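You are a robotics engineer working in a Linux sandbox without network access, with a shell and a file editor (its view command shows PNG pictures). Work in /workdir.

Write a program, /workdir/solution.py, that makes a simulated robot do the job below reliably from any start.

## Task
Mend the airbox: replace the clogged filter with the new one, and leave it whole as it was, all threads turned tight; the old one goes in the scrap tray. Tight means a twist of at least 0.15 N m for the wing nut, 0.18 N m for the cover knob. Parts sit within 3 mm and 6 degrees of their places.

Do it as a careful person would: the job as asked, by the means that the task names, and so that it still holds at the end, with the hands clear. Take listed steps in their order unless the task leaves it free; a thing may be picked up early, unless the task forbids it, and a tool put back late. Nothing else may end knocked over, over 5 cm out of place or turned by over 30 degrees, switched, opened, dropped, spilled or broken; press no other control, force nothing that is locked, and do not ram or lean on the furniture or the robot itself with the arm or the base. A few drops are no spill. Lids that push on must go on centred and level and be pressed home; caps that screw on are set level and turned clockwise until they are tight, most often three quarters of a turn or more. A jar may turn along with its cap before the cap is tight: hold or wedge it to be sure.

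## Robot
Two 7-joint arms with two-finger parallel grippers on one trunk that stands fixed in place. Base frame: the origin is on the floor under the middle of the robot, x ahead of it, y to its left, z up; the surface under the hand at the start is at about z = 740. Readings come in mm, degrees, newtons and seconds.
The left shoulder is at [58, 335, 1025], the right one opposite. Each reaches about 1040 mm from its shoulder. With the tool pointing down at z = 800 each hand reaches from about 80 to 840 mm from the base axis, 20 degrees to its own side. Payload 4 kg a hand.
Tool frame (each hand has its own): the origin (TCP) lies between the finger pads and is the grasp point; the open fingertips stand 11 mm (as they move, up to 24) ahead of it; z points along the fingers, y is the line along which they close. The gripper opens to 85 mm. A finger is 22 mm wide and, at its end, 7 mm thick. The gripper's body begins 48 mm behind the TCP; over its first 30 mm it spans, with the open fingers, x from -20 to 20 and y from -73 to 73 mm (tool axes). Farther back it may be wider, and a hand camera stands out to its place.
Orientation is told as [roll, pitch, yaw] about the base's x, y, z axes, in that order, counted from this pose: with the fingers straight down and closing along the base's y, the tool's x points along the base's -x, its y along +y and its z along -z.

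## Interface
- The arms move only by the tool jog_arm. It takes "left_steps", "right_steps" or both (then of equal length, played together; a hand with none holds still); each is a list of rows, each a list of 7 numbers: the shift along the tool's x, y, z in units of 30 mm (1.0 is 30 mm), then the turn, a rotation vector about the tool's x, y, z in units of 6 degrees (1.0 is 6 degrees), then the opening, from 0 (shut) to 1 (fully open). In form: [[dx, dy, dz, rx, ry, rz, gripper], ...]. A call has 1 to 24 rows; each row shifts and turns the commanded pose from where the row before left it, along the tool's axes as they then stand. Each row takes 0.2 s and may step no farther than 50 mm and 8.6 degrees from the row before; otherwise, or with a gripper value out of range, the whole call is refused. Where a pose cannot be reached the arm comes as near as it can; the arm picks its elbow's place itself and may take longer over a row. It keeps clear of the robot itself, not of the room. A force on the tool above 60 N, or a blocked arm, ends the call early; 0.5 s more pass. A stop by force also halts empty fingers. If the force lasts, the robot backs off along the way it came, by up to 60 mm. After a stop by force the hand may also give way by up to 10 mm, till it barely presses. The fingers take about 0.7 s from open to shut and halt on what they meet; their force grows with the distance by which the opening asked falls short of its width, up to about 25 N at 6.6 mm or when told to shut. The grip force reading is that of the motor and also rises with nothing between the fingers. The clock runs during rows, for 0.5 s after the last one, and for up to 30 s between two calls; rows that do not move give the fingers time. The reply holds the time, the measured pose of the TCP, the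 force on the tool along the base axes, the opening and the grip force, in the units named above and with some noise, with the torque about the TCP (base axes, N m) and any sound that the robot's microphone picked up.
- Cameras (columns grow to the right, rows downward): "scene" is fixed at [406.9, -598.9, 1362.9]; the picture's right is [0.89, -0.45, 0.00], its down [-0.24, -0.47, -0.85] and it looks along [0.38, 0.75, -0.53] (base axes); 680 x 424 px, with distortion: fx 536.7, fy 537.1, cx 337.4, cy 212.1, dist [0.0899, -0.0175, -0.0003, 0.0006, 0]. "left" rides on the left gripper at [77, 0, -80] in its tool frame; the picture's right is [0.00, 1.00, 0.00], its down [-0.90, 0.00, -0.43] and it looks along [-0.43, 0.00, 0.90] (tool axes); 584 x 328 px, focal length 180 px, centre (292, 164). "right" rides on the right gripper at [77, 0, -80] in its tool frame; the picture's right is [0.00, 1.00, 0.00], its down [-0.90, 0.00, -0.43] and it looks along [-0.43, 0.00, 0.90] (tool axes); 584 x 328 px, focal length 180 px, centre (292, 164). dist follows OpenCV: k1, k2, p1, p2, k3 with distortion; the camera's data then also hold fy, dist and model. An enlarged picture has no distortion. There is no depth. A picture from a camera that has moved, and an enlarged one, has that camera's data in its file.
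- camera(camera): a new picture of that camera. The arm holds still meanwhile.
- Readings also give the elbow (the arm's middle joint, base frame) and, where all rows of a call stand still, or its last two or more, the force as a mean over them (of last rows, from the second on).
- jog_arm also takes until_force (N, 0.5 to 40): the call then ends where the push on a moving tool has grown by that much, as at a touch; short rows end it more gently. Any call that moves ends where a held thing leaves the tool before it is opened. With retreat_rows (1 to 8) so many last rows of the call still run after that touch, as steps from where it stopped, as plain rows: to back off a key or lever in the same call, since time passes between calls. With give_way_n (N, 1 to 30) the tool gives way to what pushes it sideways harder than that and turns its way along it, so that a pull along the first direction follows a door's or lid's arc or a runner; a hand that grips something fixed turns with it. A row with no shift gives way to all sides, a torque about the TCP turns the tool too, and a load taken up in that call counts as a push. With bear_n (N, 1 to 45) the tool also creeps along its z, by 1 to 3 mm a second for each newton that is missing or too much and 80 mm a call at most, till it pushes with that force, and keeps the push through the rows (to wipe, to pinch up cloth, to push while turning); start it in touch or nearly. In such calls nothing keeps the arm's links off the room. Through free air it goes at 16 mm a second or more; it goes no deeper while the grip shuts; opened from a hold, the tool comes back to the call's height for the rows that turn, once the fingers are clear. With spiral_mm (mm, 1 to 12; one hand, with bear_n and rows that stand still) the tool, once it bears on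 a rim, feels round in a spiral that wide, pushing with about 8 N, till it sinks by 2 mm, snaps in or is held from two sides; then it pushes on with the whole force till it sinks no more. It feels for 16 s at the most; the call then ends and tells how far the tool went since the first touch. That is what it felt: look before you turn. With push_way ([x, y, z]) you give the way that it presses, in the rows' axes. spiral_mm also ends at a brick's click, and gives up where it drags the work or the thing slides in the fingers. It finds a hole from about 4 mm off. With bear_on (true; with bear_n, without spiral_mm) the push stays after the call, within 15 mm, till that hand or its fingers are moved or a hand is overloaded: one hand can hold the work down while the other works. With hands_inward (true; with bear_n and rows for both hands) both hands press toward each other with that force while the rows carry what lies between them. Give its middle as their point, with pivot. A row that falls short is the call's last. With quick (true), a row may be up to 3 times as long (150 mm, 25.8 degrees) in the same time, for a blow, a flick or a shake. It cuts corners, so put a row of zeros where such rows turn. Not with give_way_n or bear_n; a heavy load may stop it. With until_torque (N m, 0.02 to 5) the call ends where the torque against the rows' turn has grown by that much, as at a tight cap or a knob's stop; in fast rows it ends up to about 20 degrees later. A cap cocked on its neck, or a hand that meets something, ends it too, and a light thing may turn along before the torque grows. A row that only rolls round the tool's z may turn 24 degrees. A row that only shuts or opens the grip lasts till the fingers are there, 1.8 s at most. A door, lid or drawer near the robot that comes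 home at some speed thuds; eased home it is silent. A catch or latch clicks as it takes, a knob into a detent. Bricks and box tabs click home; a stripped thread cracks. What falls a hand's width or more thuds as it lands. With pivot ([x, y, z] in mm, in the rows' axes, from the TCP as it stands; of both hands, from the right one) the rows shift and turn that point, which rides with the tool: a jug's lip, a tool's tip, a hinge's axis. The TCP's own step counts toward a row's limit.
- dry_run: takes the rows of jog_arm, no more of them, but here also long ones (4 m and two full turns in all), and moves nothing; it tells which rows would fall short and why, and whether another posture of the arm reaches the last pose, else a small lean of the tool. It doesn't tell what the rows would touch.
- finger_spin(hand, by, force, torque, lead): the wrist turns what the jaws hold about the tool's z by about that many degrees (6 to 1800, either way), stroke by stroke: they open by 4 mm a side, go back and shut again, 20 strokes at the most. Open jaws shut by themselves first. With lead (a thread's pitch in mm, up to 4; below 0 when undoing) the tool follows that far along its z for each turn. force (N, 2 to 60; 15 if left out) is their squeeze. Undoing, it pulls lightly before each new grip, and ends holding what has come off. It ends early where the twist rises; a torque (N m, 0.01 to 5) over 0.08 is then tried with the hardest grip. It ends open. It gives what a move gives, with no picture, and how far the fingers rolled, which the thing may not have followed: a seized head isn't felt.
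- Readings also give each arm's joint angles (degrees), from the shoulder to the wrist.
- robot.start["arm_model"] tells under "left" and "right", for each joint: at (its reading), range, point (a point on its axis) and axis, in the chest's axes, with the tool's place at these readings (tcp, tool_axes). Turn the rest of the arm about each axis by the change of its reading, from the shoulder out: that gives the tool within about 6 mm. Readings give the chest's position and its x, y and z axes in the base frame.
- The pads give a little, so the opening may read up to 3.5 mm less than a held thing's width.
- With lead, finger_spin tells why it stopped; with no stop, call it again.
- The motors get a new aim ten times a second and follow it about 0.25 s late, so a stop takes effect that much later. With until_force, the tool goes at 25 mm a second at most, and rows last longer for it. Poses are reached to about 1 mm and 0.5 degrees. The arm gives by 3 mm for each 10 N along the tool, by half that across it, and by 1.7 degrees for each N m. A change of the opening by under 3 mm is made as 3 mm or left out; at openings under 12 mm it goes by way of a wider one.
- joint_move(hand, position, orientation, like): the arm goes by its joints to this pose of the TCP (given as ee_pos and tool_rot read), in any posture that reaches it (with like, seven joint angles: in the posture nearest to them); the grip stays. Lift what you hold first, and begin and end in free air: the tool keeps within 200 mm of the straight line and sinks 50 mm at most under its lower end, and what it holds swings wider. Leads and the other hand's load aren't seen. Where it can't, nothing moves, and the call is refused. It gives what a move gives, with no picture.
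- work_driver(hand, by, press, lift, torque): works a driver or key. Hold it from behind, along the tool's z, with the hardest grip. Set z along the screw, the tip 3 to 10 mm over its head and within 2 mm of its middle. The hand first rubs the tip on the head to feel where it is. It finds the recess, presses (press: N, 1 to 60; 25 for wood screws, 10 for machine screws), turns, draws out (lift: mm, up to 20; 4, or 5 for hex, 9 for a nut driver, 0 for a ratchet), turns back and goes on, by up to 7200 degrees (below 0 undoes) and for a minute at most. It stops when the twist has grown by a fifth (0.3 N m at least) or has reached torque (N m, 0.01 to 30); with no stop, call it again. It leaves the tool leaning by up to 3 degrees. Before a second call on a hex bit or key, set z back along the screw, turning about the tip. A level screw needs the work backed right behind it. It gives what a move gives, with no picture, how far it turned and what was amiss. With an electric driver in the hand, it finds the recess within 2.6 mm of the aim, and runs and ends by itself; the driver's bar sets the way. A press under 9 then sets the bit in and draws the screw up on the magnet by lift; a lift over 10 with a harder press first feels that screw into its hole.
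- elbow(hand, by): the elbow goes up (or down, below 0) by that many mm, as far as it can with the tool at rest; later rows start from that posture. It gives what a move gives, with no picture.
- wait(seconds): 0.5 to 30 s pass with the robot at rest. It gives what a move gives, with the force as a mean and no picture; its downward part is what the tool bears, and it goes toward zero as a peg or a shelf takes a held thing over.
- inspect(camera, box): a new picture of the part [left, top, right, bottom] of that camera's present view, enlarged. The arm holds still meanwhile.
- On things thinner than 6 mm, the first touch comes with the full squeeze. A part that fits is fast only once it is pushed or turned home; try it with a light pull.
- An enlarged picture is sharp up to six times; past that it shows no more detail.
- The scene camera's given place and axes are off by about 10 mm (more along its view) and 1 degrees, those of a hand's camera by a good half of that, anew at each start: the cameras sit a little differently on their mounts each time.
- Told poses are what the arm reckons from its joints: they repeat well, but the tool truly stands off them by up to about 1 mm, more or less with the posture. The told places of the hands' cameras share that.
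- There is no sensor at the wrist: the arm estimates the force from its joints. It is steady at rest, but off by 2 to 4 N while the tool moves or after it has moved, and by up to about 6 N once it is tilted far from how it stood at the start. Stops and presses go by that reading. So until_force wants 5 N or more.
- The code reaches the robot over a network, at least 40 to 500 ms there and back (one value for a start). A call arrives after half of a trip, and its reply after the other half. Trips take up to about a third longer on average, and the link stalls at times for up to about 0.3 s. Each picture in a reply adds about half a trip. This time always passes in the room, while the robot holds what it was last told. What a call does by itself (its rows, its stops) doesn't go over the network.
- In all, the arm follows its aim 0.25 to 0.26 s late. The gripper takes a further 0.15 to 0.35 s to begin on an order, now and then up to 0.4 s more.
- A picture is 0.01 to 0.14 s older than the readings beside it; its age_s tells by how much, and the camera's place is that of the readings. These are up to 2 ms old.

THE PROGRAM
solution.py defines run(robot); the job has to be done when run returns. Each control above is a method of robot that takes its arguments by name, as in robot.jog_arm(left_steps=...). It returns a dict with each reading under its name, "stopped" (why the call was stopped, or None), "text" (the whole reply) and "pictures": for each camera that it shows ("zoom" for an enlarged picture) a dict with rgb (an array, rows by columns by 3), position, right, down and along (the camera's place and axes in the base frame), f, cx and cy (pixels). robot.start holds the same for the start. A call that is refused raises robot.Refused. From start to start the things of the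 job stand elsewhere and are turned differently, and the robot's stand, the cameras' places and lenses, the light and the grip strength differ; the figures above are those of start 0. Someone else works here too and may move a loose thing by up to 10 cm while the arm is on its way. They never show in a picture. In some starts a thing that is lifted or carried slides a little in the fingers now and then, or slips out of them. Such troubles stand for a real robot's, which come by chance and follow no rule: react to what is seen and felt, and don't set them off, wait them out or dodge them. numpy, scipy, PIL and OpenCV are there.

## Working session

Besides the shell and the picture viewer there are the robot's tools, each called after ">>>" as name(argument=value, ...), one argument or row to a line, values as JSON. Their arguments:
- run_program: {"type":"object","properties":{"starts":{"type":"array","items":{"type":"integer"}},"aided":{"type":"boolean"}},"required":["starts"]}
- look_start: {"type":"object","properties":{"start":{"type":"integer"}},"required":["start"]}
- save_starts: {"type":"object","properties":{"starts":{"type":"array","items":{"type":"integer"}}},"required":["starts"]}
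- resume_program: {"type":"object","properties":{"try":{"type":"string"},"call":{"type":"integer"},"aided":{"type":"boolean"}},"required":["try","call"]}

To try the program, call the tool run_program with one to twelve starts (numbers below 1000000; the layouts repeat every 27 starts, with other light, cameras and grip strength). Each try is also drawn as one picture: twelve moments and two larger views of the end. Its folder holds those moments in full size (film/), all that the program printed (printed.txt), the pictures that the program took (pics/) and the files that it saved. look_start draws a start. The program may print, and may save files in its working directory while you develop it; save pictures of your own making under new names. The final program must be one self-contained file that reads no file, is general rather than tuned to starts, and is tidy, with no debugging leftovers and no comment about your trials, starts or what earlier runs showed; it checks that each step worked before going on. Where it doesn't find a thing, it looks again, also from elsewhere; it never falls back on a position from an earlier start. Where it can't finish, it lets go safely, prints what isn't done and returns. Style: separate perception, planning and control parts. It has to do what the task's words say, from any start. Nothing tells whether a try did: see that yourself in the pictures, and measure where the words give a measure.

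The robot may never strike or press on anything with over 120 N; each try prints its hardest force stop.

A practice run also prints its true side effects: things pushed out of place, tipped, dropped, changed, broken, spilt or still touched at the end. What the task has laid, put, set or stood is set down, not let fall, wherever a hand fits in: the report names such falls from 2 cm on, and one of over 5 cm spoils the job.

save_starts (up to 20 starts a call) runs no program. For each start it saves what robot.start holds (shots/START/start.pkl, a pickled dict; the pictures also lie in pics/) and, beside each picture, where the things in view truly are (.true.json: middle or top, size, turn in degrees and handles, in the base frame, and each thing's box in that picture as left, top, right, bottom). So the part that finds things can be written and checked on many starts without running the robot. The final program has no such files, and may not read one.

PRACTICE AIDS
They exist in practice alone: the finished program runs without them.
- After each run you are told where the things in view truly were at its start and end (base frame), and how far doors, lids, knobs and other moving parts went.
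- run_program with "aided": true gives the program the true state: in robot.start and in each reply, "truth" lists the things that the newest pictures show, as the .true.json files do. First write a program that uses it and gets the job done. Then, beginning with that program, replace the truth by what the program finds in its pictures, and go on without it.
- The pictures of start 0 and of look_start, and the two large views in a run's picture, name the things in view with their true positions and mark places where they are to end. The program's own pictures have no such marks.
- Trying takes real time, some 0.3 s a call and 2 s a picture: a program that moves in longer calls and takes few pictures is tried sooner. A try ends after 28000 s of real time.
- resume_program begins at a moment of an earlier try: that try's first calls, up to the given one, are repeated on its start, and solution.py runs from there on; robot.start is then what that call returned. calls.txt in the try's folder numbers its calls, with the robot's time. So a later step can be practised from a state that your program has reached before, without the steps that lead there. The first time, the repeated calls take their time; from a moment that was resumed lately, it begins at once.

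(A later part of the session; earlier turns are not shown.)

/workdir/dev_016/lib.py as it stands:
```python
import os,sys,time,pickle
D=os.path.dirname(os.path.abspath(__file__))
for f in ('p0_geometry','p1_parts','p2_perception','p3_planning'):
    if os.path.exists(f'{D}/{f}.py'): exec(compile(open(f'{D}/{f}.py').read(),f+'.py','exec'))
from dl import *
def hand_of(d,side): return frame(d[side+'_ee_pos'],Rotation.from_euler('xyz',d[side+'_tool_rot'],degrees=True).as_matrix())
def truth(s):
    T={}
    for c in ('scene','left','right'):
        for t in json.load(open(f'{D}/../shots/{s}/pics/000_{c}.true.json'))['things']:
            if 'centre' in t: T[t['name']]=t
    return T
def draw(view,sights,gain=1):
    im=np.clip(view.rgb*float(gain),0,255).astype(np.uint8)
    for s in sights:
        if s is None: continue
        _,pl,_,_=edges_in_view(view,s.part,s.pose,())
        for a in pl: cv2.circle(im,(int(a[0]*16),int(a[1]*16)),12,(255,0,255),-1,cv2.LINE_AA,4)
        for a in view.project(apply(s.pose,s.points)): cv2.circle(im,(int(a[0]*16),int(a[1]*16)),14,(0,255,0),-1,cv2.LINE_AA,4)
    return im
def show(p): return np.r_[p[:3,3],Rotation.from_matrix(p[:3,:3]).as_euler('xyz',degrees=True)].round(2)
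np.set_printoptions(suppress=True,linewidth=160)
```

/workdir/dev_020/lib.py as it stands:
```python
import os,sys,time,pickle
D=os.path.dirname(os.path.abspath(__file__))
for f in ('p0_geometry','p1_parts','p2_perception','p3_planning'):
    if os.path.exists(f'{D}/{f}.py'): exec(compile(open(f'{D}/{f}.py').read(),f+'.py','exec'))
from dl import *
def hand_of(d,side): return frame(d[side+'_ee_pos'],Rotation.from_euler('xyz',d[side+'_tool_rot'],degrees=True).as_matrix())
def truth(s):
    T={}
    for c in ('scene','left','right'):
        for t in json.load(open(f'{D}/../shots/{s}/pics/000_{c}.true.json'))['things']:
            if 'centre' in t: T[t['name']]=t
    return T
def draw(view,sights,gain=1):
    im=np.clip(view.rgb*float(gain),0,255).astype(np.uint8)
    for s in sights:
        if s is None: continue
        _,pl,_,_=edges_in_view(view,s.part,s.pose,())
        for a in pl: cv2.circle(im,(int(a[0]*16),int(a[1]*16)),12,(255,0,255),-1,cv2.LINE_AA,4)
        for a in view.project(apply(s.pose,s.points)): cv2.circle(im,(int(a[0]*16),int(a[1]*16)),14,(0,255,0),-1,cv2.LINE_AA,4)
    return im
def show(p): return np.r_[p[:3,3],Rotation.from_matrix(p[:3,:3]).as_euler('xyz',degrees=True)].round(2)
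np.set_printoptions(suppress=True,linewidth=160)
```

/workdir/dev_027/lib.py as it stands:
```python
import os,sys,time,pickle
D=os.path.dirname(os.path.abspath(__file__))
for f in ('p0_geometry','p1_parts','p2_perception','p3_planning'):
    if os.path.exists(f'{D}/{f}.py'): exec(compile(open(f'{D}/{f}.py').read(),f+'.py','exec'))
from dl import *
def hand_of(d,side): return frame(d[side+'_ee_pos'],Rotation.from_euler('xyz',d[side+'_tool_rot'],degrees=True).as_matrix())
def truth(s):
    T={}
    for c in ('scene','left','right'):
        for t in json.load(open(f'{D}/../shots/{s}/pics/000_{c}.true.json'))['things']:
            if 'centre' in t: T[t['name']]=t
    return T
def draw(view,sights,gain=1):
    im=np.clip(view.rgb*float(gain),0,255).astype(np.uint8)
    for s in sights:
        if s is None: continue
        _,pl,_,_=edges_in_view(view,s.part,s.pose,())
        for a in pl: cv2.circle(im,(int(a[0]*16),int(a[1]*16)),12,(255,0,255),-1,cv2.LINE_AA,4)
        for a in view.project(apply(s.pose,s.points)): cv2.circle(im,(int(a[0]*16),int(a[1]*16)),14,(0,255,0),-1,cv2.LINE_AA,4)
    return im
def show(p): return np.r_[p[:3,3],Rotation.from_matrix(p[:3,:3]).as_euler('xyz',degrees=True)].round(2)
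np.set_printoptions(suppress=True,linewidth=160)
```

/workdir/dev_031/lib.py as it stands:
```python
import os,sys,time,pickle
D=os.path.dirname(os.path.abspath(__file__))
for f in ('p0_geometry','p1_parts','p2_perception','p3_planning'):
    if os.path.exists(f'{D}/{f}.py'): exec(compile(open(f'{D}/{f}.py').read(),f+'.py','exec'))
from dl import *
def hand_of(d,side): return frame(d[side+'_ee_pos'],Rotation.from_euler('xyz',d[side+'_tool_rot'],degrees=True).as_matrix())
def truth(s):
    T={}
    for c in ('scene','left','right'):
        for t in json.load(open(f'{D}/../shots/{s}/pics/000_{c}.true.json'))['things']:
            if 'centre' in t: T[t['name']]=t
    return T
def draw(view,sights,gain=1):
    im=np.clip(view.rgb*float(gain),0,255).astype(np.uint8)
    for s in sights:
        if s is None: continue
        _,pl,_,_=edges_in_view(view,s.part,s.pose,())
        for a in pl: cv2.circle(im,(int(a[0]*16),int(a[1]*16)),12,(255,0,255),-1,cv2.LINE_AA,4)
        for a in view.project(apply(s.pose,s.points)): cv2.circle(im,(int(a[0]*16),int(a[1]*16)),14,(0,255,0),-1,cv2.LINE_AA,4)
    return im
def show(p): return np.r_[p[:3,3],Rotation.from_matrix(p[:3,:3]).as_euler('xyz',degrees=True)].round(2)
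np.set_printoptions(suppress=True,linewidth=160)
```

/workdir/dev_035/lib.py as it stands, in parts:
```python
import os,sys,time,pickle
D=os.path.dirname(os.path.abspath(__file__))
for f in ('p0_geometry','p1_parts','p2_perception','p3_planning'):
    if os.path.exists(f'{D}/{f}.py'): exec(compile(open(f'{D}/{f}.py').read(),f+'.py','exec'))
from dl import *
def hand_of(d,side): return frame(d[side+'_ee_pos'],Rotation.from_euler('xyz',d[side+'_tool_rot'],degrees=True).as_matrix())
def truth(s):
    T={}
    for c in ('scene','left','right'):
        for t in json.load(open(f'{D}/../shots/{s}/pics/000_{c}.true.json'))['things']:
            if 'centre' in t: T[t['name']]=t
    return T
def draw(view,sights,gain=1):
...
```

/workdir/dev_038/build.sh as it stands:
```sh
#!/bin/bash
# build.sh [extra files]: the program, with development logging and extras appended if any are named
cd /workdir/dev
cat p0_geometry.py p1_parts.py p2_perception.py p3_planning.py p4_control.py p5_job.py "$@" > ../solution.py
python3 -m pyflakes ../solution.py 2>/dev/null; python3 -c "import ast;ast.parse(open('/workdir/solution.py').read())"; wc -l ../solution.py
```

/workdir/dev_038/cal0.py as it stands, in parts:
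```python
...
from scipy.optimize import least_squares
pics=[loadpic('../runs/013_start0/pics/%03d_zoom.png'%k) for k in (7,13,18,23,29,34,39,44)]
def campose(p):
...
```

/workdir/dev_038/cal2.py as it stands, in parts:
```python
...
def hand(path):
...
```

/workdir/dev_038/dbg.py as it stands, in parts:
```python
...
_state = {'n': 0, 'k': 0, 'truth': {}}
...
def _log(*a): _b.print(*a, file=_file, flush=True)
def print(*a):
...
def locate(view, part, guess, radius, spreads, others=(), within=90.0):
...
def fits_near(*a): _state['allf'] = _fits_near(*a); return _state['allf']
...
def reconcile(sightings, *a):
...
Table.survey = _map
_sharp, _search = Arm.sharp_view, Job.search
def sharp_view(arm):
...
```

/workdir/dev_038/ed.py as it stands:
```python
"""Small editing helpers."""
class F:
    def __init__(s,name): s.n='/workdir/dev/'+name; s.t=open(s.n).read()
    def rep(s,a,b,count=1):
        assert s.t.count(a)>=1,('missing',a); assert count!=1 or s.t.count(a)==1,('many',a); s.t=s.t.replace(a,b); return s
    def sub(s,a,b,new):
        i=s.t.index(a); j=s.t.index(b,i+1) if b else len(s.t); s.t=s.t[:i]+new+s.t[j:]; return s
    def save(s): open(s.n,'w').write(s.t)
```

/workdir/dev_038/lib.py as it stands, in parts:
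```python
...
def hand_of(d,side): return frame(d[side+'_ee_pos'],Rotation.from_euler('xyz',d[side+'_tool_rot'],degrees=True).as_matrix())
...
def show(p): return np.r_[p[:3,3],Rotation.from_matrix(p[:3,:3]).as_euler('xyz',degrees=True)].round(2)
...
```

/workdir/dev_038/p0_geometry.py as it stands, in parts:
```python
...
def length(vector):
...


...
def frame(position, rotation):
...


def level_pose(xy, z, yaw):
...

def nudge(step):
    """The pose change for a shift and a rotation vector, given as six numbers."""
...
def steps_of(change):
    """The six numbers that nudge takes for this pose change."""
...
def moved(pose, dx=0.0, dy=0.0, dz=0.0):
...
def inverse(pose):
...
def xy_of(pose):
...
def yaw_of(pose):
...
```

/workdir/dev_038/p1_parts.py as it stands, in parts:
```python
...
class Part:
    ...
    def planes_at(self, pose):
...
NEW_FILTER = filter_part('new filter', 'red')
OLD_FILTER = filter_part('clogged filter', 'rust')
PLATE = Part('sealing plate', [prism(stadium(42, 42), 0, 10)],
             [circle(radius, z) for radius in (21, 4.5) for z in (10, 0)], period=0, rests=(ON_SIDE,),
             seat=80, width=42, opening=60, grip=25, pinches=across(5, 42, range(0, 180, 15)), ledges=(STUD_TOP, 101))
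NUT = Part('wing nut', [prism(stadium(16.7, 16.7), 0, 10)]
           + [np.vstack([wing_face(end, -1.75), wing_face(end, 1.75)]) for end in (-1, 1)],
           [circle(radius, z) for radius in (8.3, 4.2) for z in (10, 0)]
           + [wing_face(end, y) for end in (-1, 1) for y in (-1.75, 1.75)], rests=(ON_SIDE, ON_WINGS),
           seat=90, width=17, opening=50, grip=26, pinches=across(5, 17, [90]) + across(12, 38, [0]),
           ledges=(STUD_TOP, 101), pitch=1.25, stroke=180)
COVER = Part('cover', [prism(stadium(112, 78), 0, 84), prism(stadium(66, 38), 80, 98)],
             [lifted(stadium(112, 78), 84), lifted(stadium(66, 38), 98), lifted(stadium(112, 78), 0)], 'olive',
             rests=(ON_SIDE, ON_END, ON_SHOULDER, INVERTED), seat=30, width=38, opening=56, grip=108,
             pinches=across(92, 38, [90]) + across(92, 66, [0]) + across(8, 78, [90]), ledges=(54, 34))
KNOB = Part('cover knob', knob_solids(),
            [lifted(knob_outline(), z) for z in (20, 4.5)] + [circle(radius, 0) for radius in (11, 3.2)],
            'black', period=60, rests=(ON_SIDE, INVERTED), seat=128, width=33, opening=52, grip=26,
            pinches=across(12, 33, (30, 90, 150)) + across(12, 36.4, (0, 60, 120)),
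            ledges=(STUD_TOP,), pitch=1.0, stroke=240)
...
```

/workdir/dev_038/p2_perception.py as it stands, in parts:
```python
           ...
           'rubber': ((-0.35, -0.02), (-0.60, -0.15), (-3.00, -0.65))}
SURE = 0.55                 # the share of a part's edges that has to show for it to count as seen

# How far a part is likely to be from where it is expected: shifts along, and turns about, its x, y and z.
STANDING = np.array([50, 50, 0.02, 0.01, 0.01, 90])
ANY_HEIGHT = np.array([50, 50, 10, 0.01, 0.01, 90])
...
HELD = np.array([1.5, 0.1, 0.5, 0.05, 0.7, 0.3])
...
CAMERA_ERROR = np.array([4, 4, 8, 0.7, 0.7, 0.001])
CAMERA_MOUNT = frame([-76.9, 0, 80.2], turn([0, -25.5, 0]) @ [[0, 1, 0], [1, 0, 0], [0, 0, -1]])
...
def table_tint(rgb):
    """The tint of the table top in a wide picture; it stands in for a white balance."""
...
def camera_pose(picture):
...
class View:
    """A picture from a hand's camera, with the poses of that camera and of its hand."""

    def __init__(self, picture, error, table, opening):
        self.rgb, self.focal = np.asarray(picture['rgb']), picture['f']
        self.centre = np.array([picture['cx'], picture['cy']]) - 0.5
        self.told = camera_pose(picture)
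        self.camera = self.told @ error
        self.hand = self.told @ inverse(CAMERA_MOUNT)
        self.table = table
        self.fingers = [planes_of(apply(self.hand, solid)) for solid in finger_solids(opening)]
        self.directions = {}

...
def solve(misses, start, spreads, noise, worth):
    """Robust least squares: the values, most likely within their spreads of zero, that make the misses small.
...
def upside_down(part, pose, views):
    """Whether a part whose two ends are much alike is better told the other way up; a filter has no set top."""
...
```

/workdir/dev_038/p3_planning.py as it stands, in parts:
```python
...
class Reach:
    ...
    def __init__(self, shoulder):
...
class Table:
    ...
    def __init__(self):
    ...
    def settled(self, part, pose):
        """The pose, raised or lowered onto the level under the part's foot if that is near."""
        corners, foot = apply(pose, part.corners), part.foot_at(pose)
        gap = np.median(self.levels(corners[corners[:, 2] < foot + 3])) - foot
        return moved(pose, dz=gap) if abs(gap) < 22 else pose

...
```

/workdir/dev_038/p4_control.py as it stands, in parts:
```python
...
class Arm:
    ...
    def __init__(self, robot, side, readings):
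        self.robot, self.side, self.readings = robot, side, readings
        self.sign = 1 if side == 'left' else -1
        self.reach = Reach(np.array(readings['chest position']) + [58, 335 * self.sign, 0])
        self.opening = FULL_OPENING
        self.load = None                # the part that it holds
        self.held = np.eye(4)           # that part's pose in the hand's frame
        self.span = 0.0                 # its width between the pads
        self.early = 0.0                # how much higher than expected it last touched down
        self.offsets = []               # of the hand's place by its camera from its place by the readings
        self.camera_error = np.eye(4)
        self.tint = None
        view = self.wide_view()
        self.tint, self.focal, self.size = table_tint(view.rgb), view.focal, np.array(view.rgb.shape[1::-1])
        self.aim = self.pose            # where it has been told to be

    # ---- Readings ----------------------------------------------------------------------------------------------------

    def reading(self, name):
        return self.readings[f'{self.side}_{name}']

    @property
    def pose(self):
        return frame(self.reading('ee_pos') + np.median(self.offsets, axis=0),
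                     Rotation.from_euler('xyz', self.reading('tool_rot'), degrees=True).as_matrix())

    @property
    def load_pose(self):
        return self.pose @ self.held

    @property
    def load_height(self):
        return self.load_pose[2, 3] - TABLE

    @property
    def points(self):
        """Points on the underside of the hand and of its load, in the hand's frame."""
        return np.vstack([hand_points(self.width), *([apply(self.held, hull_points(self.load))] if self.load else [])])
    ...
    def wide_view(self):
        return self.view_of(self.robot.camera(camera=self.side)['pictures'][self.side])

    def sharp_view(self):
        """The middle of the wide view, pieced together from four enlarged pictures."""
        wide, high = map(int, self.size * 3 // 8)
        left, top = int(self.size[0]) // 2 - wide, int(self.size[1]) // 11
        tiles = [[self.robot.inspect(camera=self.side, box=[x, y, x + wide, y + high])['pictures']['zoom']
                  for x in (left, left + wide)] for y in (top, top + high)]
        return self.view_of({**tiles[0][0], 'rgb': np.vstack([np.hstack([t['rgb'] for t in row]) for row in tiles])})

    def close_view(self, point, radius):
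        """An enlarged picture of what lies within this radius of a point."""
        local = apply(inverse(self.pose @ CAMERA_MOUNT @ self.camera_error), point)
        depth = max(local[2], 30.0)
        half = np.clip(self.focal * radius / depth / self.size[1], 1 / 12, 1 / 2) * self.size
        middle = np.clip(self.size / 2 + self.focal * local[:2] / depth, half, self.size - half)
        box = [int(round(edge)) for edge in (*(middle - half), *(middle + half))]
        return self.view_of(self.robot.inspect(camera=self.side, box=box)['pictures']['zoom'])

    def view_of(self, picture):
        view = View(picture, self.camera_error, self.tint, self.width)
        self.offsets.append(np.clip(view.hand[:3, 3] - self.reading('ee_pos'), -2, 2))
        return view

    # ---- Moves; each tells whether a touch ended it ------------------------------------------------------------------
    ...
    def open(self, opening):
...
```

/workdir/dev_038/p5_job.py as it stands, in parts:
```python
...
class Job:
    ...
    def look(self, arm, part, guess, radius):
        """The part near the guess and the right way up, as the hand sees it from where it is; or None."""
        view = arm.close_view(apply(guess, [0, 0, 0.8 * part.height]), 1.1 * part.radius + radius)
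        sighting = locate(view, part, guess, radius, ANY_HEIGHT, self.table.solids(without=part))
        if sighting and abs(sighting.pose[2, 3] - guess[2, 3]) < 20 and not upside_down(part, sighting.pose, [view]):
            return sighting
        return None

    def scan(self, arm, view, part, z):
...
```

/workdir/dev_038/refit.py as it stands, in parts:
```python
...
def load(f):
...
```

>>> run_program(
  starts=[1000,1002,1005,1007,1009,1012,1014,1016,1019,1021,1023,1026],
)

```text
start 1000: the program ran to its end; ended at 1209 s after 582 calls; force stops 0; side effects: none; picture: runs/038_start1000/film.png
truly, at the start (base frame, mm): new filter middle [616.0, -230.0, 765.0], turned -17.0 degrees; airbox cover middle [650.0, 0.0, 819.0], turned -90.0 degrees; cover knob middle [650.0, 0.0, 878.0], turned -90.0 degrees; scrap tray top [635.0, 250.0, 744.0], turned -54.0 degrees
truly, at the end (base frame, mm): new filter middle [650.0, 0.0, 795.0], turned -90.0 degrees; airbox cover middle [650.0, 0.0, 819.0], turned -91.0 degrees; cover knob middle [650.0, 0.0, 878.0], turned -95.0 degrees; clogged filter middle [635.0, 250.0, 769.0], turned -54.0 degrees; scrap tray middle [635.0, 250.0, 755.0], turned -54.0 degrees
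done: find the airbox, the new filter and the tray
done: take off the cover knob
done: take off the cover
done: take off the wing nut
done: take off the sealing plate
done: put the clogged filter in the tray
the new filter was missed by the fingers; looking for it again
done: fit the new filter
done: fit the sealing plate
done: fit the wing nut
done: fit the cover
done: fit the cover knob

start 1002: the program ran to its end; ended at 1101 s after 543 calls; force stops 0; side effects: none; picture: runs/038_start1002/film.png
truly, at the start (base frame, mm): new filter middle [779.0, -283.0, 765.0], turned -173.0 degrees; airbox cover middle [650.0, 0.0, 819.0], turned -90.0 degrees; cover knob middle [650.0, 0.0, 878.0], turned -90.0 degrees; scrap tray top [676.0, 203.0, 744.0], turned -108.0 degrees; scrap tray middle [676.0, 203.0, 755.0], turned -108.0 degrees
truly, at the end (base frame, mm): airbox cover middle [650.0, 0.0, 819.0], turned -90.0 degrees; cover knob middle [650.0, 0.0, 878.0], turned -103.0 degrees; clogged filter middle [677.0, 204.0, 769.0], turned 72.0 degrees; scrap tray top [676.0, 203.0, 744.0], turned -108.0 degrees
done: find the airbox, the new filter and the tray
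done: take off the cover knob
done: take off the cover
done: take off the wing nut
done: take off the sealing plate
done: put the clogged filter in the tray
done: fit the new filter
done: fit the sealing plate
done: fit the wing nut
done: fit the cover
done: fit the cover knob

start 1005: the program ran to its end; ended at 1182 s after 544 calls; force stops 0; side effects: none; picture: runs/038_start1005/film.png
truly, at the start (base frame, mm): new filter middle [802.0, 268.0, 765.0], turned 24.0 degrees; airbox cover middle [566.0, 424.0, 819.0], turned -45.0 degrees; cover knob middle [566.0, 424.0, 878.0], turned -45.0 degrees; scrap tray top [478.0, 659.0, 744.0], turned -55.0 degrees
truly, at the end (base frame, mm): new filter middle [567.0, 424.0, 795.0], turned -45.0 degrees; airbox cover middle [565.0, 424.0, 819.0], turned -45.0 degrees; cover knob middle [566.0, 424.0, 878.0], turned -66.0 degrees; clogged filter middle [476.0, 662.0, 769.0], turned 125.0 degrees; scrap tray top [477.0, 659.0, 744.0], turned -55.0 degrees; scrap tray middle [477.0, 659.0, 755.0], turned -55.0 degrees; leaflet middle [719.0, 716.0, 873.0], turned -42.0 degrees
done: find the airbox, the new filter and the tray
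done: take off the cover knob
done: take off the cover
done: take off the wing nut
done: take off the sealing plate
the clogged filter left the fingers; looking for it again
done: put the clogged filter in the tray
done: fit the new filter
done: fit the sealing plate
done: fit the wing nut
done: fit the cover
done: fit the cover knob

start 1007: the program ran to its end; ended at 1205 s after 586 calls; force stops 0; side effects: none; picture: runs/038_start1007/film.png
truly, at the start (base frame, mm): new filter middle [542.0, 5.0, 765.0], turned 167.0 degrees; airbox cover middle [650.0, 50.0, 819.0], turned -90.0 degrees; cover knob middle [650.0, 50.0, 878.0], turned -90.0 degrees; scrap tray top [608.0, 256.0, 744.0], turned -111.0 degrees; scrap tray middle [608.0, 256.0, 755.0], turned -111.0 degrees
truly, at the end (base frame, mm): new filter middle [651.0, 49.0, 795.0], turned 90.0 degrees; airbox cover middle [651.0, 50.0, 819.0], turned -90.0 degrees; cover knob middle [650.0, 50.0, 878.0], turned -105.0 degrees; scrap tray middle [608.0, 256.0, 755.0], turned -111.0 degrees
done: find the airbox, the new filter and the tray
done: take off the cover knob
done: take off the cover
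done: take off the wing nut
done: take off the sealing plate
the clogged filter left the fingers; looking for it again
done: put the clogged filter in the tray
done: fit the new filter
the sealing plate left the fingers; looking for it again
done: fit the sealing plate
done: fit the wing nut
done: fit the cover
done: fit the cover knob

start 1009: the program ran to its end; ended at 1052 s after 490 calls; force stops 0; side effects: none; picture: runs/038_start1009/film.png
truly, at the start (base frame, mm): new filter middle [493.0, -169.0, 765.0], turned 26.0 degrees; airbox cover middle [600.0, -50.0, 819.0], turned -90.0 degrees; cover knob middle [600.0, -50.0, 878.0], turned -90.0 degrees; scrap tray top [468.0, 167.0, 744.0], turned -117.0 degrees; scrap tray middle [468.0, 167.0, 755.0], turned -117.0 degrees
truly, at the end (base frame, mm): new filter middle [601.0, -49.0, 795.0], turned 90.0 degrees; airbox cover middle [600.0, -50.0, 819.0], turned -90.0 degrees; cover knob middle [600.0, -50.0, 878.0], turned -106.0 degrees; clogged filter middle [466.0, 169.0, 769.0], turned -117.0 degrees; scrap tray top [468.0, 167.0, 744.0], turned -117.0 degrees; scrap tray middle [468.0, 167.0, 755.0], turned -117.0 degrees
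done: find the airbox, the new filter and the tray
done: take off the cover knob
done: take off the cover
done: take off the wing nut
done: take off the sealing plate
done: put the clogged filter in the tray
done: fit the new filter
done: fit the sealing plate
done: fit the wing nut
done: fit the cover
done: fit the cover knob

start 1012: the program ran to its end; ended at 1469 s after 651 calls; force stops 0; side effects: none; picture: runs/038_start1012/film.png
truly, at the start (base frame, mm): new filter middle [611.0, -232.0, 765.0], turned 120.0 degrees; airbox cover middle [600.0, 0.0, 819.0], turned -90.0 degrees; cover knob middle [600.0, 0.0, 878.0], turned -90.0 degrees; scrap tray top [489.0, 236.0, 744.0], turned -82.0 degrees; scrap tray middle [489.0, 236.0, 755.0], turned -82.0 degrees
truly, at the end (base frame, mm): new filter middle [600.0, 1.0, 795.0], turned 90.0 degrees; airbox cover middle [600.0, 0.0, 819.0], turned -90.0 degrees; cover knob middle [600.0, 0.0, 878.0], turned -102.0 degrees; clogged filter middle [489.0, 236.0, 769.0], turned -82.0 degrees; scrap tray top [489.0, 236.0, 744.0], turned -82.0 degrees; scrap tray middle [489.0, 236.0, 755.0], turned -82.0 degrees
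done: find the airbox, the new filter and the tray
done: take off the cover knob
done: take off the cover
done: take off the wing nut
done: take off the sealing plate
done: put the clogged filter in the tray
the new filter left the fingers; looking for it again
the new filter was missed by the fingers; looking for it again
done: fit the new filter
done: fit the sealing plate
done: fit the wing nut
the cover left the fingers; looking for it again
done: fit the cover
done: fit the cover knob

start 1014: the program ran to its end; ended at 1116 s after 524 calls; force stops 0; side effects: none; picture: runs/038_start1014/film.png
truly, at the start (base frame, mm): new filter middle [725.0, -233.0, 765.0], turned -72.0 degrees; airbox cover middle [650.0, 0.0, 819.0], turned -90.0 degrees; cover knob middle [650.0, 0.0, 878.0], turned -90.0 degrees; scrap tray top [761.0, 182.0, 744.0], turned -88.0 degrees
truly, at the end (base frame, mm): new filter middle [650.0, -1.0, 795.0], turned -90.0 degrees; airbox cover middle [650.0, 0.0, 819.0], turned -90.0 degrees; cover knob middle [650.0, 0.0, 878.0], turned -100.0 degrees; clogged filter middle [761.0, 182.0, 769.0], turned -88.0 degrees; scrap tray top [761.0, 182.0, 744.0], turned -88.0 degrees
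done: find the airbox, the new filter and the tray
done: take off the cover knob
done: take off the cover
done: take off the wing nut
done: take off the sealing plate
done: put the clogged filter in the tray
done: fit the new filter
done: fit the sealing plate
done: fit the wing nut
done: fit the cover
done: fit the cover knob

start 1016: the program ran to its end; ended at 1213 s after 508 calls; force stops 0; side effects: none; picture: runs/038_start1016/film.png
truly, at the start (base frame, mm): new filter middle [538.0, -258.0, 765.0], turned -173.0 degrees; airbox cover middle [600.0, -50.0, 819.0], turned -90.0 degrees; cover knob middle [600.0, -50.0, 878.0], turned -90.0 degrees; scrap tray top [685.0, 202.0, 744.0], turned -69.0 degrees; scrap tray middle [685.0, 202.0, 755.0], turned -69.0 degrees
truly, at the end (base frame, mm): new filter middle [600.0, -49.0, 795.0], turned -90.0 degrees; airbox cover middle [600.0, -49.0, 819.0], turned -90.0 degrees; cover knob middle [600.0, -50.0, 878.0], turned -107.0 degrees; scrap tray top [685.0, 202.0, 744.0], turned -69.0 degrees
done: find the airbox, the new filter and the tray
done: take off the cover knob
done: take off the cover
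done: take off the wing nut
done: take off the sealing plate
done: put the clogged filter in the tray
done: fit the new filter
done: fit the sealing plate
done: fit the wing nut
done: fit the cover
done: fit the cover knob

start 1019: the program ran to its end; ended at 1378 s after 594 calls; force stops 0; side effects: none; picture: runs/038_start1019/film.png
truly, at the start (base frame, mm): new filter middle [557.0, -246.0, 765.0], turned 144.0 degrees; airbox cover middle [650.0, -50.0, 819.0], turned -90.0 degrees; cover knob middle [650.0, -50.0, 878.0], turned -90.0 degrees; scrap tray top [555.0, 149.0, 744.0], turned -86.0 degrees; scrap tray middle [555.0, 149.0, 755.0], turned -86.0 degrees
truly, at the end (base frame, mm): new filter middle [650.0, -50.0, 795.0], turned -90.0 degrees; airbox cover middle [650.0, -50.0, 819.0], turned -90.0 degrees; cover knob middle [650.0, -50.0, 878.0], turned -105.0 degrees; clogged filter middle [560.0, 149.0, 769.0], turned 95.0 degrees; scrap tray top [555.0, 149.0, 744.0], turned -86.0 degrees; scrap tray middle [555.0, 149.0, 755.0], turned -86.0 degrees
done: find the airbox, the new filter and the tray
done: take off the cover knob
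done: take off the cover
done: take off the wing nut
done: take off the sealing plate
the clogged filter left the fingers; looking for it again
done: put the clogged filter in the tray
done: fit the new filter
the sealing plate left the fingers; looking for it again
done: fit the sealing plate
done: fit the wing nut
done: fit the cover
done: fit the cover knob

start 1021: the program ran to its end; ended at 1277 s after 569 calls; force stops 0; side effects: none; picture: runs/038_start1021/film.png
truly, at the start (base frame, mm): new filter middle [560.0, -174.0, 765.0], turned 20.0 degrees; airbox cover middle [650.0, 0.0, 819.0], turned -90.0 degrees; cover knob middle [650.0, 0.0, 878.0], turned -90.0 degrees; scrap tray top [539.0, 235.0, 744.0], turned -83.0 degrees; scrap tray middle [539.0, 235.0, 755.0], turned -83.0 degrees
truly, at the end (base frame, mm): 
done: find the airbox, the new filter and the tray
done: take off the cover knob
done: take off the cover
done: take off the wing nut
done: take off the sealing plate
the clogged filter left the fingers; looking for it again
done: put the clogged filter in the tray
done: fit the new filter
done: fit the sealing plate
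done: fit the wing nut
done: fit the cover
done: fit the cover knob

start 1023: the program ran to its end; ended at 2367 s after 936 calls; force stops 0; side effects: none; picture: runs/038_start1023/film.png
truly, at the start (base frame, mm): new filter middle [561.0, -189.0, 765.0], turned -31.0 degrees; airbox cover middle [650.0, 50.0, 819.0], turned -90.0 degrees; cover knob middle [650.0, 50.0, 878.0], turned -90.0 degrees; scrap tray top [663.0, 315.0, 744.0], turned -113.0 degrees
truly, at the end (base frame, mm): new filter middle [671.0, 513.0, 765.0], turned 17.0 degrees; sealing plate middle [493.0, 274.0, 745.0], turned -68.0 degrees; airbox cover middle [507.0, 410.0, 789.0], turned 9.0 degrees; wing nut middle [525.0, -54.0, 749.0], turned -63.0 degrees; cover knob middle [521.0, 185.0, 750.0], turned 162.0 degrees; clogged filter middle [662.0, 311.0, 769.0], turned 68.0 degrees; scrap tray top [663.0, 315.0, 744.0], turned -113.0 degrees; scrap tray middle [663.0, 315.0, 755.0], turned -113.0 degrees; spray can middle [1035.0, 630.0, 840.0], turned -85.0 degrees; fuel tap box middle [1035.0, 480.0, 770.0], turned -99.0 degrees
done: find the airbox, the new filter and the tray
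done: take off the cover knob
done: take off the cover
done: take off the wing nut
done: take off the sealing plate
done: put the clogged filter in the tray
the new filter did not go onto the stud; looking for it again
the new filter did not go onto the stud; looking for it again
the new filter did not go onto the stud; looking for it again
the new filter did not go onto the stud; looking for it again
the new filter did not go onto the stud; looking for it again
the new filter did not go onto the stud; looking for it again
the new filter did not go onto the stud; looking for it again
the new filter did not go onto the stud; looking for it again
the new filter did not go onto the stud; looking for it again
the new filter did not go onto the stud; looking for it again
the new filter did not go onto the stud; looking for it again
stopping: the new filter did not go onto the stud
not done: fit the new filter; fit the sealing plate; fit the wing nut; fit the cover; fit the cover knob

start 1026: the program ran to its end; ended at 1105 s after 517 calls; force stops 0; side effects: none; picture: runs/038_start1026/film.png
truly, at the start (base frame, mm): new filter middle [681.0, -111.0, 765.0], turned -61.0 degrees; airbox cover middle [600.0, 50.0, 819.0], turned -90.0 degrees; cover knob middle [600.0, 50.0, 878.0], turned -90.0 degrees; scrap tray top [710.0, 248.0, 744.0], turned -75.0 degrees
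truly, at the end (base frame, mm): new filter middle [601.0, 50.0, 795.0], turned -90.0 degrees; airbox cover middle [600.0, 50.0, 819.0], turned -90.0 degrees; cover knob middle [600.0, 50.0, 878.0], turned -99.0 degrees; clogged filter middle [711.0, 248.0, 769.0], turned -76.0 degrees; scrap tray top [710.0, 248.0, 744.0], turned -75.0 degrees
done: find the airbox, the new filter and the tray
done: take off the cover knob
done: take off the cover
done: take off the wing nut
done: take off the sealing plate
done: put the clogged filter in the tray
done: fit the new filter
done: fit the sealing plate
done: fit the wing nut
done: fit the cover
done: fit the cover knob
```

```bash
cd /workdir/runs/038_start1023 && ls pics | grep png | sed 's/_zoom.png//g' | tr '\n' ' ' | cut -c1-420; echo; awk '$1>=228 && $1<=300{printf "%s%s@%s ",$1,substr($4,1,1),$2}' calls.txt; echo; grep -i -E "force|hardest" printed.txt | head -3
```

```text
000_left.png 000_right.png 000_scene.png 001_left.png 002_right.png 003_left.png 004 005 007 008 009 010 011_right.png 012 018_left.png 019 023_left.png 024 027_left.png 029 032_left.png 034 038_left.png 039 042 108 119 123 135 147 150 230 239 244 250 261 263 266 275 285 288 294 314 321 323 329 332 336 339 343 356 357 358 359 362 364 367 369 371 374 378 379 380 381 383 385 388 391 397 401 412 416 419 422 436 437 438 

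228j@487.3 229j@488.5 230j@489.7 231j@491.7 232j@497.3 233i@497.6 234j@503.4 235j@504.4 236j@506.4 237j@509.4 238j@511.3 239j@512.9 240j@514.4 241j@515.5 242j@516.4 243i@516.7 244j@518.5 245i@518.8 246j@521.0 247j@521.9 248j@524.3 249j@525.4 250j@530.0 251i@530.3 252j@531.8 253j@533.1 254j@534.5 255j@535.7 256j@536.9 257j@539.4 258j@541.0 259j@545.2 260j@547.2 261j@551.3 262j@553.1 263j@554.7 264j@556.3 265j@557.3 266j@558.9 267j@560.1 268j@564.4 269j@568.6 270i@568.9 271j@570.4 272j@571.6 273j@573.0 274j@575.3 275j@576.9 276i@577.1 277j@581.4 278i@581.7 279j@582.9 280j@588.4 281j@589.6 282j@591.2 283j@592.8 284i@593.1 285j@599.3 286j@601.2 287i@601.6 288j@619.2 289j@621.3 290i@621.5 291j@639.2 292j@640.8 293i@641.1 294j@658.7 295j@664.1 296i@664.4 297j@670.3 298j@673.2 299j@675.3 300j@678.8 
```

```bash
cd /workdir/runs/038_start1023 && python3 - <<'E'
from PIL import Image, ImageDraw
n=['321','323','329','332','336','339','343','397']
im=Image.new('RGB',(1280,360))
for i,k in enumerate(n):
    a=Image.open(f'pics/{k}_zoom.png').convert('RGB').resize((320,180)); ImageDraw.Draw(a).text((4,4),k,fill='yellow'); im.paste(a,(i%4*320,i//4*180))
im.save('/tmp/a.png')
E
for k in 323 329 332 336 339; do cat pics/${k}_zoom.json | cut -c1-170; echo; done
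```

```text
{"position": [653.2, -21.8, 1026.0], "right": [-0.9999, -0.0154, 0.0038], "down": [-0.0123, 0.9055, 0.4242], "along": [-0.01, 0.4241, -0.9055], "f": 422.3, "cx": 279.1, "

{"position": [653.4, -22.4, 919.9], "right": [-0.9999, -0.0164, 0.0036], "down": [-0.0132, 0.9052, 0.4248], "along": [-0.0102, 0.4247, -0.9053], "f": 422.3, "cx": 279.1, 

{"position": [652.0, -25.5, 911.7], "right": [-0.9999, -0.0146, 0.0081], "down": [-0.0098, 0.9053, 0.4248], "along": [-0.0134, 0.4246, -0.9053], "f": 422.3, "cx": 279.1, 

{"position": [650.0, -22.1, 913.6], "right": [-1.0, -0.0052, 0.0019], "down": [-0.004, 0.911, 0.4124], "along": [-0.0039, 0.4123, -0.911], "f": 422.3, "cx": 279.1, "cy": 

{"position": [652.7, -23.2, 913.1], "right": [-0.9997, -0.0234, 0.0075], "down": [-0.0182, 0.912, 0.4097], "along": [-0.0164, 0.4095, -0.9122], "f": 422.3, "cx": 279.1, "
```

View /tmp/a.png

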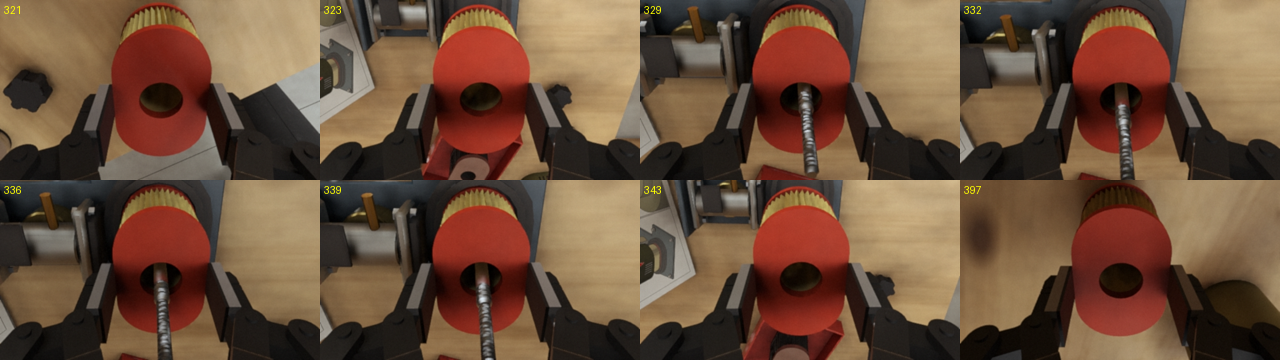

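```bash
cd /workdir/dev && export OMP_NUM_THREADS=1 && cat > t18.py <<'E'
from lib import *
import json
from PIL import Image
D='/workdir/runs/038_start1023/pics/'
def pic(n):
    d=json.load(open(D+n+'.json')); d['rgb']=np.array(Image.open(D+n+'.png').convert('RGB')); return d
tint=table_tint(pic('001_left')['rgb'])
P={COVER:level_pose([650,50],770,-90),KNOB:level_pose([650,50],868,-90)}
S=[]
for n in ('019','024','029','034','039'):
    v=View(pic(n+'_zoom'),np.eye(4),tint,85)
    F=fits_near(v,COVER,P[COVER],25,ANY_HEIGHT,KNOB.planes_at(P[KNOB]),12 if S else 90)
    c=locate(v,COVER,P[COVER],25,ANY_HEIGHT,KNOB.planes_at(P[KNOB]),12 if S else 90)
    k=c and locate(v,KNOB,moved(c.pose,dz=98),4,ANY_HEIGHT)
    print(n,'hand',show(v.hand),'cover',c and (round(c.share,2),show(c.pose)[[0,1,2,5]]),'knob',k and (round(k.share,2),show(k.pose)[[0,1,2,5]]))
    if k:
        S+=[c,k]; P={COVER:level_pose(xy_of(k.pose),770,yaw_of(c.pose)),KNOB:level_pose(xy_of(k.pose),868,yaw_of(k.pose))}
    if len(S)>=8:
        e,p,m=reconcile(S,P,STANDING,CAMERA_ERROR); print(' err',show(e),[show(q)[[0,1,2,5]] for q in p.values()],round(m,2))
for n,part,z in (('042',KNOB,868),('123',COVER,770),('150',NUT,830),('250',PLATE,820),('266',OLD_FILTER,770)):
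    v=View(pic(n+'_zoom'),e,tint,part.opening); s=locate(v,part,level_pose([650,50],z,-90),8,ANY_HEIGHT); print(n,part.name,'hand',show(v.hand)[[0,1,2,5]],s and (round(s.share,2),show(s.pose)[[0,1,2,5]]))
for n in ('321','323','329','332'):
    v=View(pic(n+'_zoom'),e,tint,54); s=locate(v,NEW_FILTER,v.hand@nudge([0,0,-65,0,0,0]),8,HELD,within=0); print(n,'hand',show(v.hand),s and (round(s.share,2),show(s.pose),show(inverse(v.hand)@s.pose)))
E
python3 t18.py
```

```text
019 hand [659.94  58.51 940.06  -0.07   0.25  45.05] cover (0.7, array([651.78,  57.6 , 753.58, -94.21])) knob (0.65, array([653.44,  59.32, 849.24, -89.15]))
024 hand [650.09  62.27 925.03   0.3    0.06 115.13] cover (0.84, array([641.75,  56.38, 751.5 , -89.69])) knob (0.67, array([641.09,  57.11, 848.03, -89.27]))
029 hand [ 647.53   59.11  940.38    0.04    0.09 -169.85] cover None knob None
034 hand [637.    39.92 920.2    0.04  -0.08 -96.76] cover (0.61, array([653.64,  42.95, 756.17, -94.02])) knob (0.63, array([652.81,  38.61, 848.59, -89.46]))
039 hand [647.07  40.32 950.19   0.19   0.08 153.67] cover (0.61, array([641.82,  49.38, 752.61, -80.2 ])) knob (0.75, array([638.14,  49.82, 848.78, -89.56]))
 err [ -5.    -1.18 -20.98  -0.08   0.22   0.1 ] [array([649.63,  49.3 , 770.  , -89.21]), array([649.53,  49.28, 868.  , -89.34])] 0.59
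042 cover knob hand [643.64  51.03 923.72 154.17] (0.71, array([650.01,  49.37, 868.43, -89.56]))
123 cover hand [644.86  50.84 907.65 154.39] (0.95, array([649.43,  49.18, 770.26, -89.41]))
150 wing nut hand [647.13  51.41 907.58 150.74] (0.81, array([649.5 ,  48.91, 830.17, -89.6 ]))
250 sealing plate hand [647.21  51.06 908.   150.72] None
266 clogged filter hand [646.84  51.02 909.65 154.33] (0.82, array([649.35,  49.98, 769.83, -89.44]))
321 hand [491.73  68.87 829.95   0.39   0.26 148.55] (0.88, array([492.87,  67.56, 768.15,   0.37,   0.05, 148.54]), array([ -1.37,   0.1 , -61.8 ,  -0.02,  -0.21,  -0.01]))
323 hand [651.72  54.53 945.27   0.22   0.4   90.88] (0.9, array([651.42,  52.74, 883.53,   0.2 ,   0.17,  90.8 ]), array([ -1.36,   0.09, -61.75,  -0.01,  -0.23,  -0.09]))
329 hand [651.86  53.98 839.22   0.21   0.36  90.94] (0.86, array([651.61,  51.99, 777.54,   0.2 ,   0.3 ,  90.95]), array([ -1.59,   0.06, -61.69,  -0.01,  -0.06,   0.01]))
332 hand [650.24  50.87 831.02   0.46   0.36  90.84] (0.84, array([649.67,  49.35, 769.1 ,   0.45,  -0.01,  90.8 ]), array([ -1.12,   0.09, -61.93,  -0.01,  -0.37,  -0.03]))
```

>>> save_starts(
  starts=[1023,1021,1019,1016,1014,1012,17,124],
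)

```text
shots/1023: start.pkl, pics/000_scene.true.json, pics/000_right.true.json, pics/000_left.true.json
shots/1021: start.pkl, pics/000_scene.true.json, pics/000_right.true.json, pics/000_left.true.json
shots/1019: start.pkl, pics/000_scene.true.json, pics/000_right.true.json, pics/000_left.true.json
shots/1016: start.pkl, pics/000_scene.true.json, pics/000_right.true.json, pics/000_left.true.json
shots/1014: start.pkl, pics/000_scene.true.json, pics/000_right.true.json, pics/000_left.true.json
shots/1012: start.pkl, pics/000_scene.true.json, pics/000_right.true.json, pics/000_left.true.json
shots/17: start.pkl, pics/000_scene.true.json, pics/000_right.true.json, pics/000_left.true.json
shots/124: start.pkl, pics/000_scene.true.json, pics/000_right.true.json, pics/000_left.true.json
```

```bash
cd /workdir/dev && cat > t19.py <<'E'
from lib import *
import glob
R=[]
for f in sorted(glob.glob('/workdir/shots/*/start.pkl'),key=lambda f:int(f.split('/')[-2])):
    d=pickle.load(open(f,'rb')); s=f.split('/')[-2]
    for side in ('left','right'):
        e=steps_of(inverse(hand_of(d,side))@camera_pose(d['pictures'][side])@inverse(CAMERA_MOUNT)); R.append(e)
        if int(s)>1000 or length(e[:3])>2: print(s,side,e.round(1),round(d['pictures'][side]['f'],1))
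R=np.array(R); print(len(R),np.median(R,0).round(2),R.std(0).round(2))
E
python3 t19.py
```

```text
11 right [-2.2  0.  -0.6 -0.1  0.   0. ] 180.3
40 right [ 1.3  0.4 -2.7 -0.  -0.1 -0. ] 180.3
1012 left [-0.5 -0.3 -0.  -0.   0.   0.1] 180.3
1012 right [-0.7  0.2  0.2  0.1 -0.   0.1] 180.3
1014 left [-0.1 -0.5  0.2 -0.1 -0.  -0. ] 180.3
1014 right [-0.7 -0.2  0.6 -0.1 -0.  -0.1] 180.3
1016 left [-0.   0.2 -0.1 -0.1  0.   0. ] 180.3
1016 right [ 0.5 -0.2 -0.  -0.1  0.  -0. ] 180.3
1019 left [-0.7  0.1 -0.4 -0.   0.  -0.1] 180.3
1019 right [-0.7  0.7  0.3  0.  -0.  -0. ] 180.3
1021 left [-0.3  0.3  0.  -0.  -0.1  0.1] 180.3
1021 right [ 0.2  0.6  0.3 -0.  -0.1  0. ] 180.3
1023 left [ 2.5 -0.1 -7.4 -0.   0.1 -0. ] 180.3
1023 right [-0.2  0.3 -0.  -0.   0.1 -0. ] 180.3
90 [-0.02 -0.08  0.05 -0.02  0.01  0.01] [0.56 0.46 0.87 0.06 0.07 0.06]
```

```bash
cd /workdir/dev && cat > /tmp/e.py <<'E'
from ed import F
f=F('p2_perception.py')
f.rep("    def __init__(self, picture, error, table, opening):","    def __init__(self, picture, mount, error, table, opening):")
f.rep("self.hand = self.told @ inverse(CAMERA_MOUNT)","self.hand = self.told @ inverse(mount)")
f.t=f.t.rstrip('\n')+'''


def mounting(pairs):
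    """From pairs of the told poses of a hand and its camera: the bias of the former, and the latter on the hand."""
    hands, cameras = np.array(pairs).swapaxes(0, 1)

    def misses(values):
        mount = moved(CAMERA_MOUNT, *values[3:])
        return ((hands @ mount - cameras)[:, :3, 3] + values[:3]).ravel()

    values = solve(misses, np.zeros(6), np.repeat([0.5, 5.0], 3), 1.0, 60 * len(pairs))
    return values[:3], moved(CAMERA_MOUNT, *values[3:])


'''
f.save()
f=F('p3_planning.py')
f.rep("if abs(gap) < 22 else pose","if abs(gap) < DEPTH_DOUBT else pose")
f.save()
f=F('p2_perception.py')
f.rep("""SURE = 0.55                 # the share of a part's edges that has to show for it to count as seen
""","""SURE = 0.55                 # the share of a part's edges that has to show for it to count as seen
DEPTH_DOUBT = 25.0          # how wrong a height can be, as long as the camera's error is not known
""")
f.save()
f=F('p4_control.py')
f.rep("""        self.offsets = []               # of the hand's place by its camera from its place by the readings
        self.camera_error = np.eye(4)
""","""        self.pairs = []                 # the told poses of the hand and of its camera, for each picture
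        self.bias = np.zeros(3)         # what has to be added to the hand's told place
        self.mount = CAMERA_MOUNT       # the camera's told pose in the hand's frame
        self.camera_error = np.eye(4)   # and its true pose in that one
""")
f.rep("""    @property
    def pose(self):
        return frame(self.reading('ee_pos') + np.median(self.offsets, axis=0),
                     Rotation.from_euler('xyz', self.reading('tool_rot'), degrees=True).as_matrix())
""","""    @property
    def told(self):
        rotation = Rotation.from_euler('xyz', self.reading('tool_rot'), degrees=True)
        return frame(self.reading('ee_pos'), rotation.as_matrix())

    @property
    def pose(self):
        return moved(self.told, *self.bias)
""")
f.rep("""        return self.view_of(self.robot.camera(camera=self.side)['pictures'][self.side])
""","""        self.readings.update(self.robot.camera(camera=self.side))
        return self.view_of(self.readings['pictures'][self.side])

    def enlarged(self, box):
        self.readings.update(self.robot.inspect(camera=self.side, box=box))
        return self.readings['pictures']['zoom']
""")
f.rep("""        tiles = [[self.robot.inspect(camera=self.side, box=[x, y, x + wide, y + high])['pictures']['zoom']
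                  for x in (left, left + wide)] for y in (top, top + high)]
""","""        tiles = [[self.enlarged([x, y, x + wide, y + high]) for x in (left, left + wide)] for y in (top, top + high)]
""")
f.rep("inverse(self.pose @ CAMERA_MOUNT @ self.camera_error)","inverse(self.pose @ self.mount @ self.camera_error)")
f.rep("""        box = [int(round(edge)) for edge in (*(middle - half), *(middle + half))]
        return self.view_of(self.robot.inspect(camera=self.side, box=box)['pictures']['zoom'])
""","""        return self.view_of(self.enlarged([int(round(edge)) for edge in (*(middle - half), *(middle + half))]))
""")
f.rep("""        view = View(picture, self.camera_error, self.tint, self.width)
        self.offsets.append(np.clip(view.hand[:3, 3] - self.reading('ee_pos'), -2, 2))
        return view
""","""        self.pairs.append((self.told, camera_pose(picture)))
        self.bias, self.mount = mounting(self.pairs)
        return View(picture, self.mount, self.camera_error, self.tint, self.width)
""")
f.save()
f=F('p5_job.py')
f.rep("""        if sighting and abs(sighting.pose[2, 3] - guess[2, 3]) < 20 and not upside_down(part, sighting.pose, [view]):
            return sighting
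        return None
""","""        if not sighting or abs(sighting.pose[2, 3] - guess[2, 3]) > DEPTH_DOUBT:
            return None
        return None if upside_down(part, sighting.pose, [view]) else sighting
""")
f.save()
f=F('dbg.py')
f.rep("_sharp, _search = ","""_mounting = mounting
def mounting(pairs):
    b, m = _mounting(pairs); h, c = pairs[-1]
    _log('   MOUNT #%d yaw %.0f raw %s bias %s mount %s resid %s' % (_state['n'], yaw_of(h), ((c - h @ CAMERA_MOUNT)[:3, 3]).round(2).tolist(), b.round(2).tolist(), (m - CAMERA_MOUNT)[:3, 3].round(2).tolist(), ((h @ m - c)[:3, 3] + b).round(2).tolist())); return b, m
_sharp, _search = """)
f.save()
E
tail -c 200 p2_perception.py | cat -A | tail -4 | cut -c1-60; PYTHONPATH=. python3 /tmp/e.py && ./build.sh dbg.py; awk 'length>120{print FILENAME": "FNR": "length}' p*.py; grep -n "offsets" p4_control.py p5_job.py dbg.py
```

```text
        values = solve(misses, values, spreads, noise, 100 *
    return error(values), {part: placed(values, part) for pa
$
$
2061 ../solution.py
```

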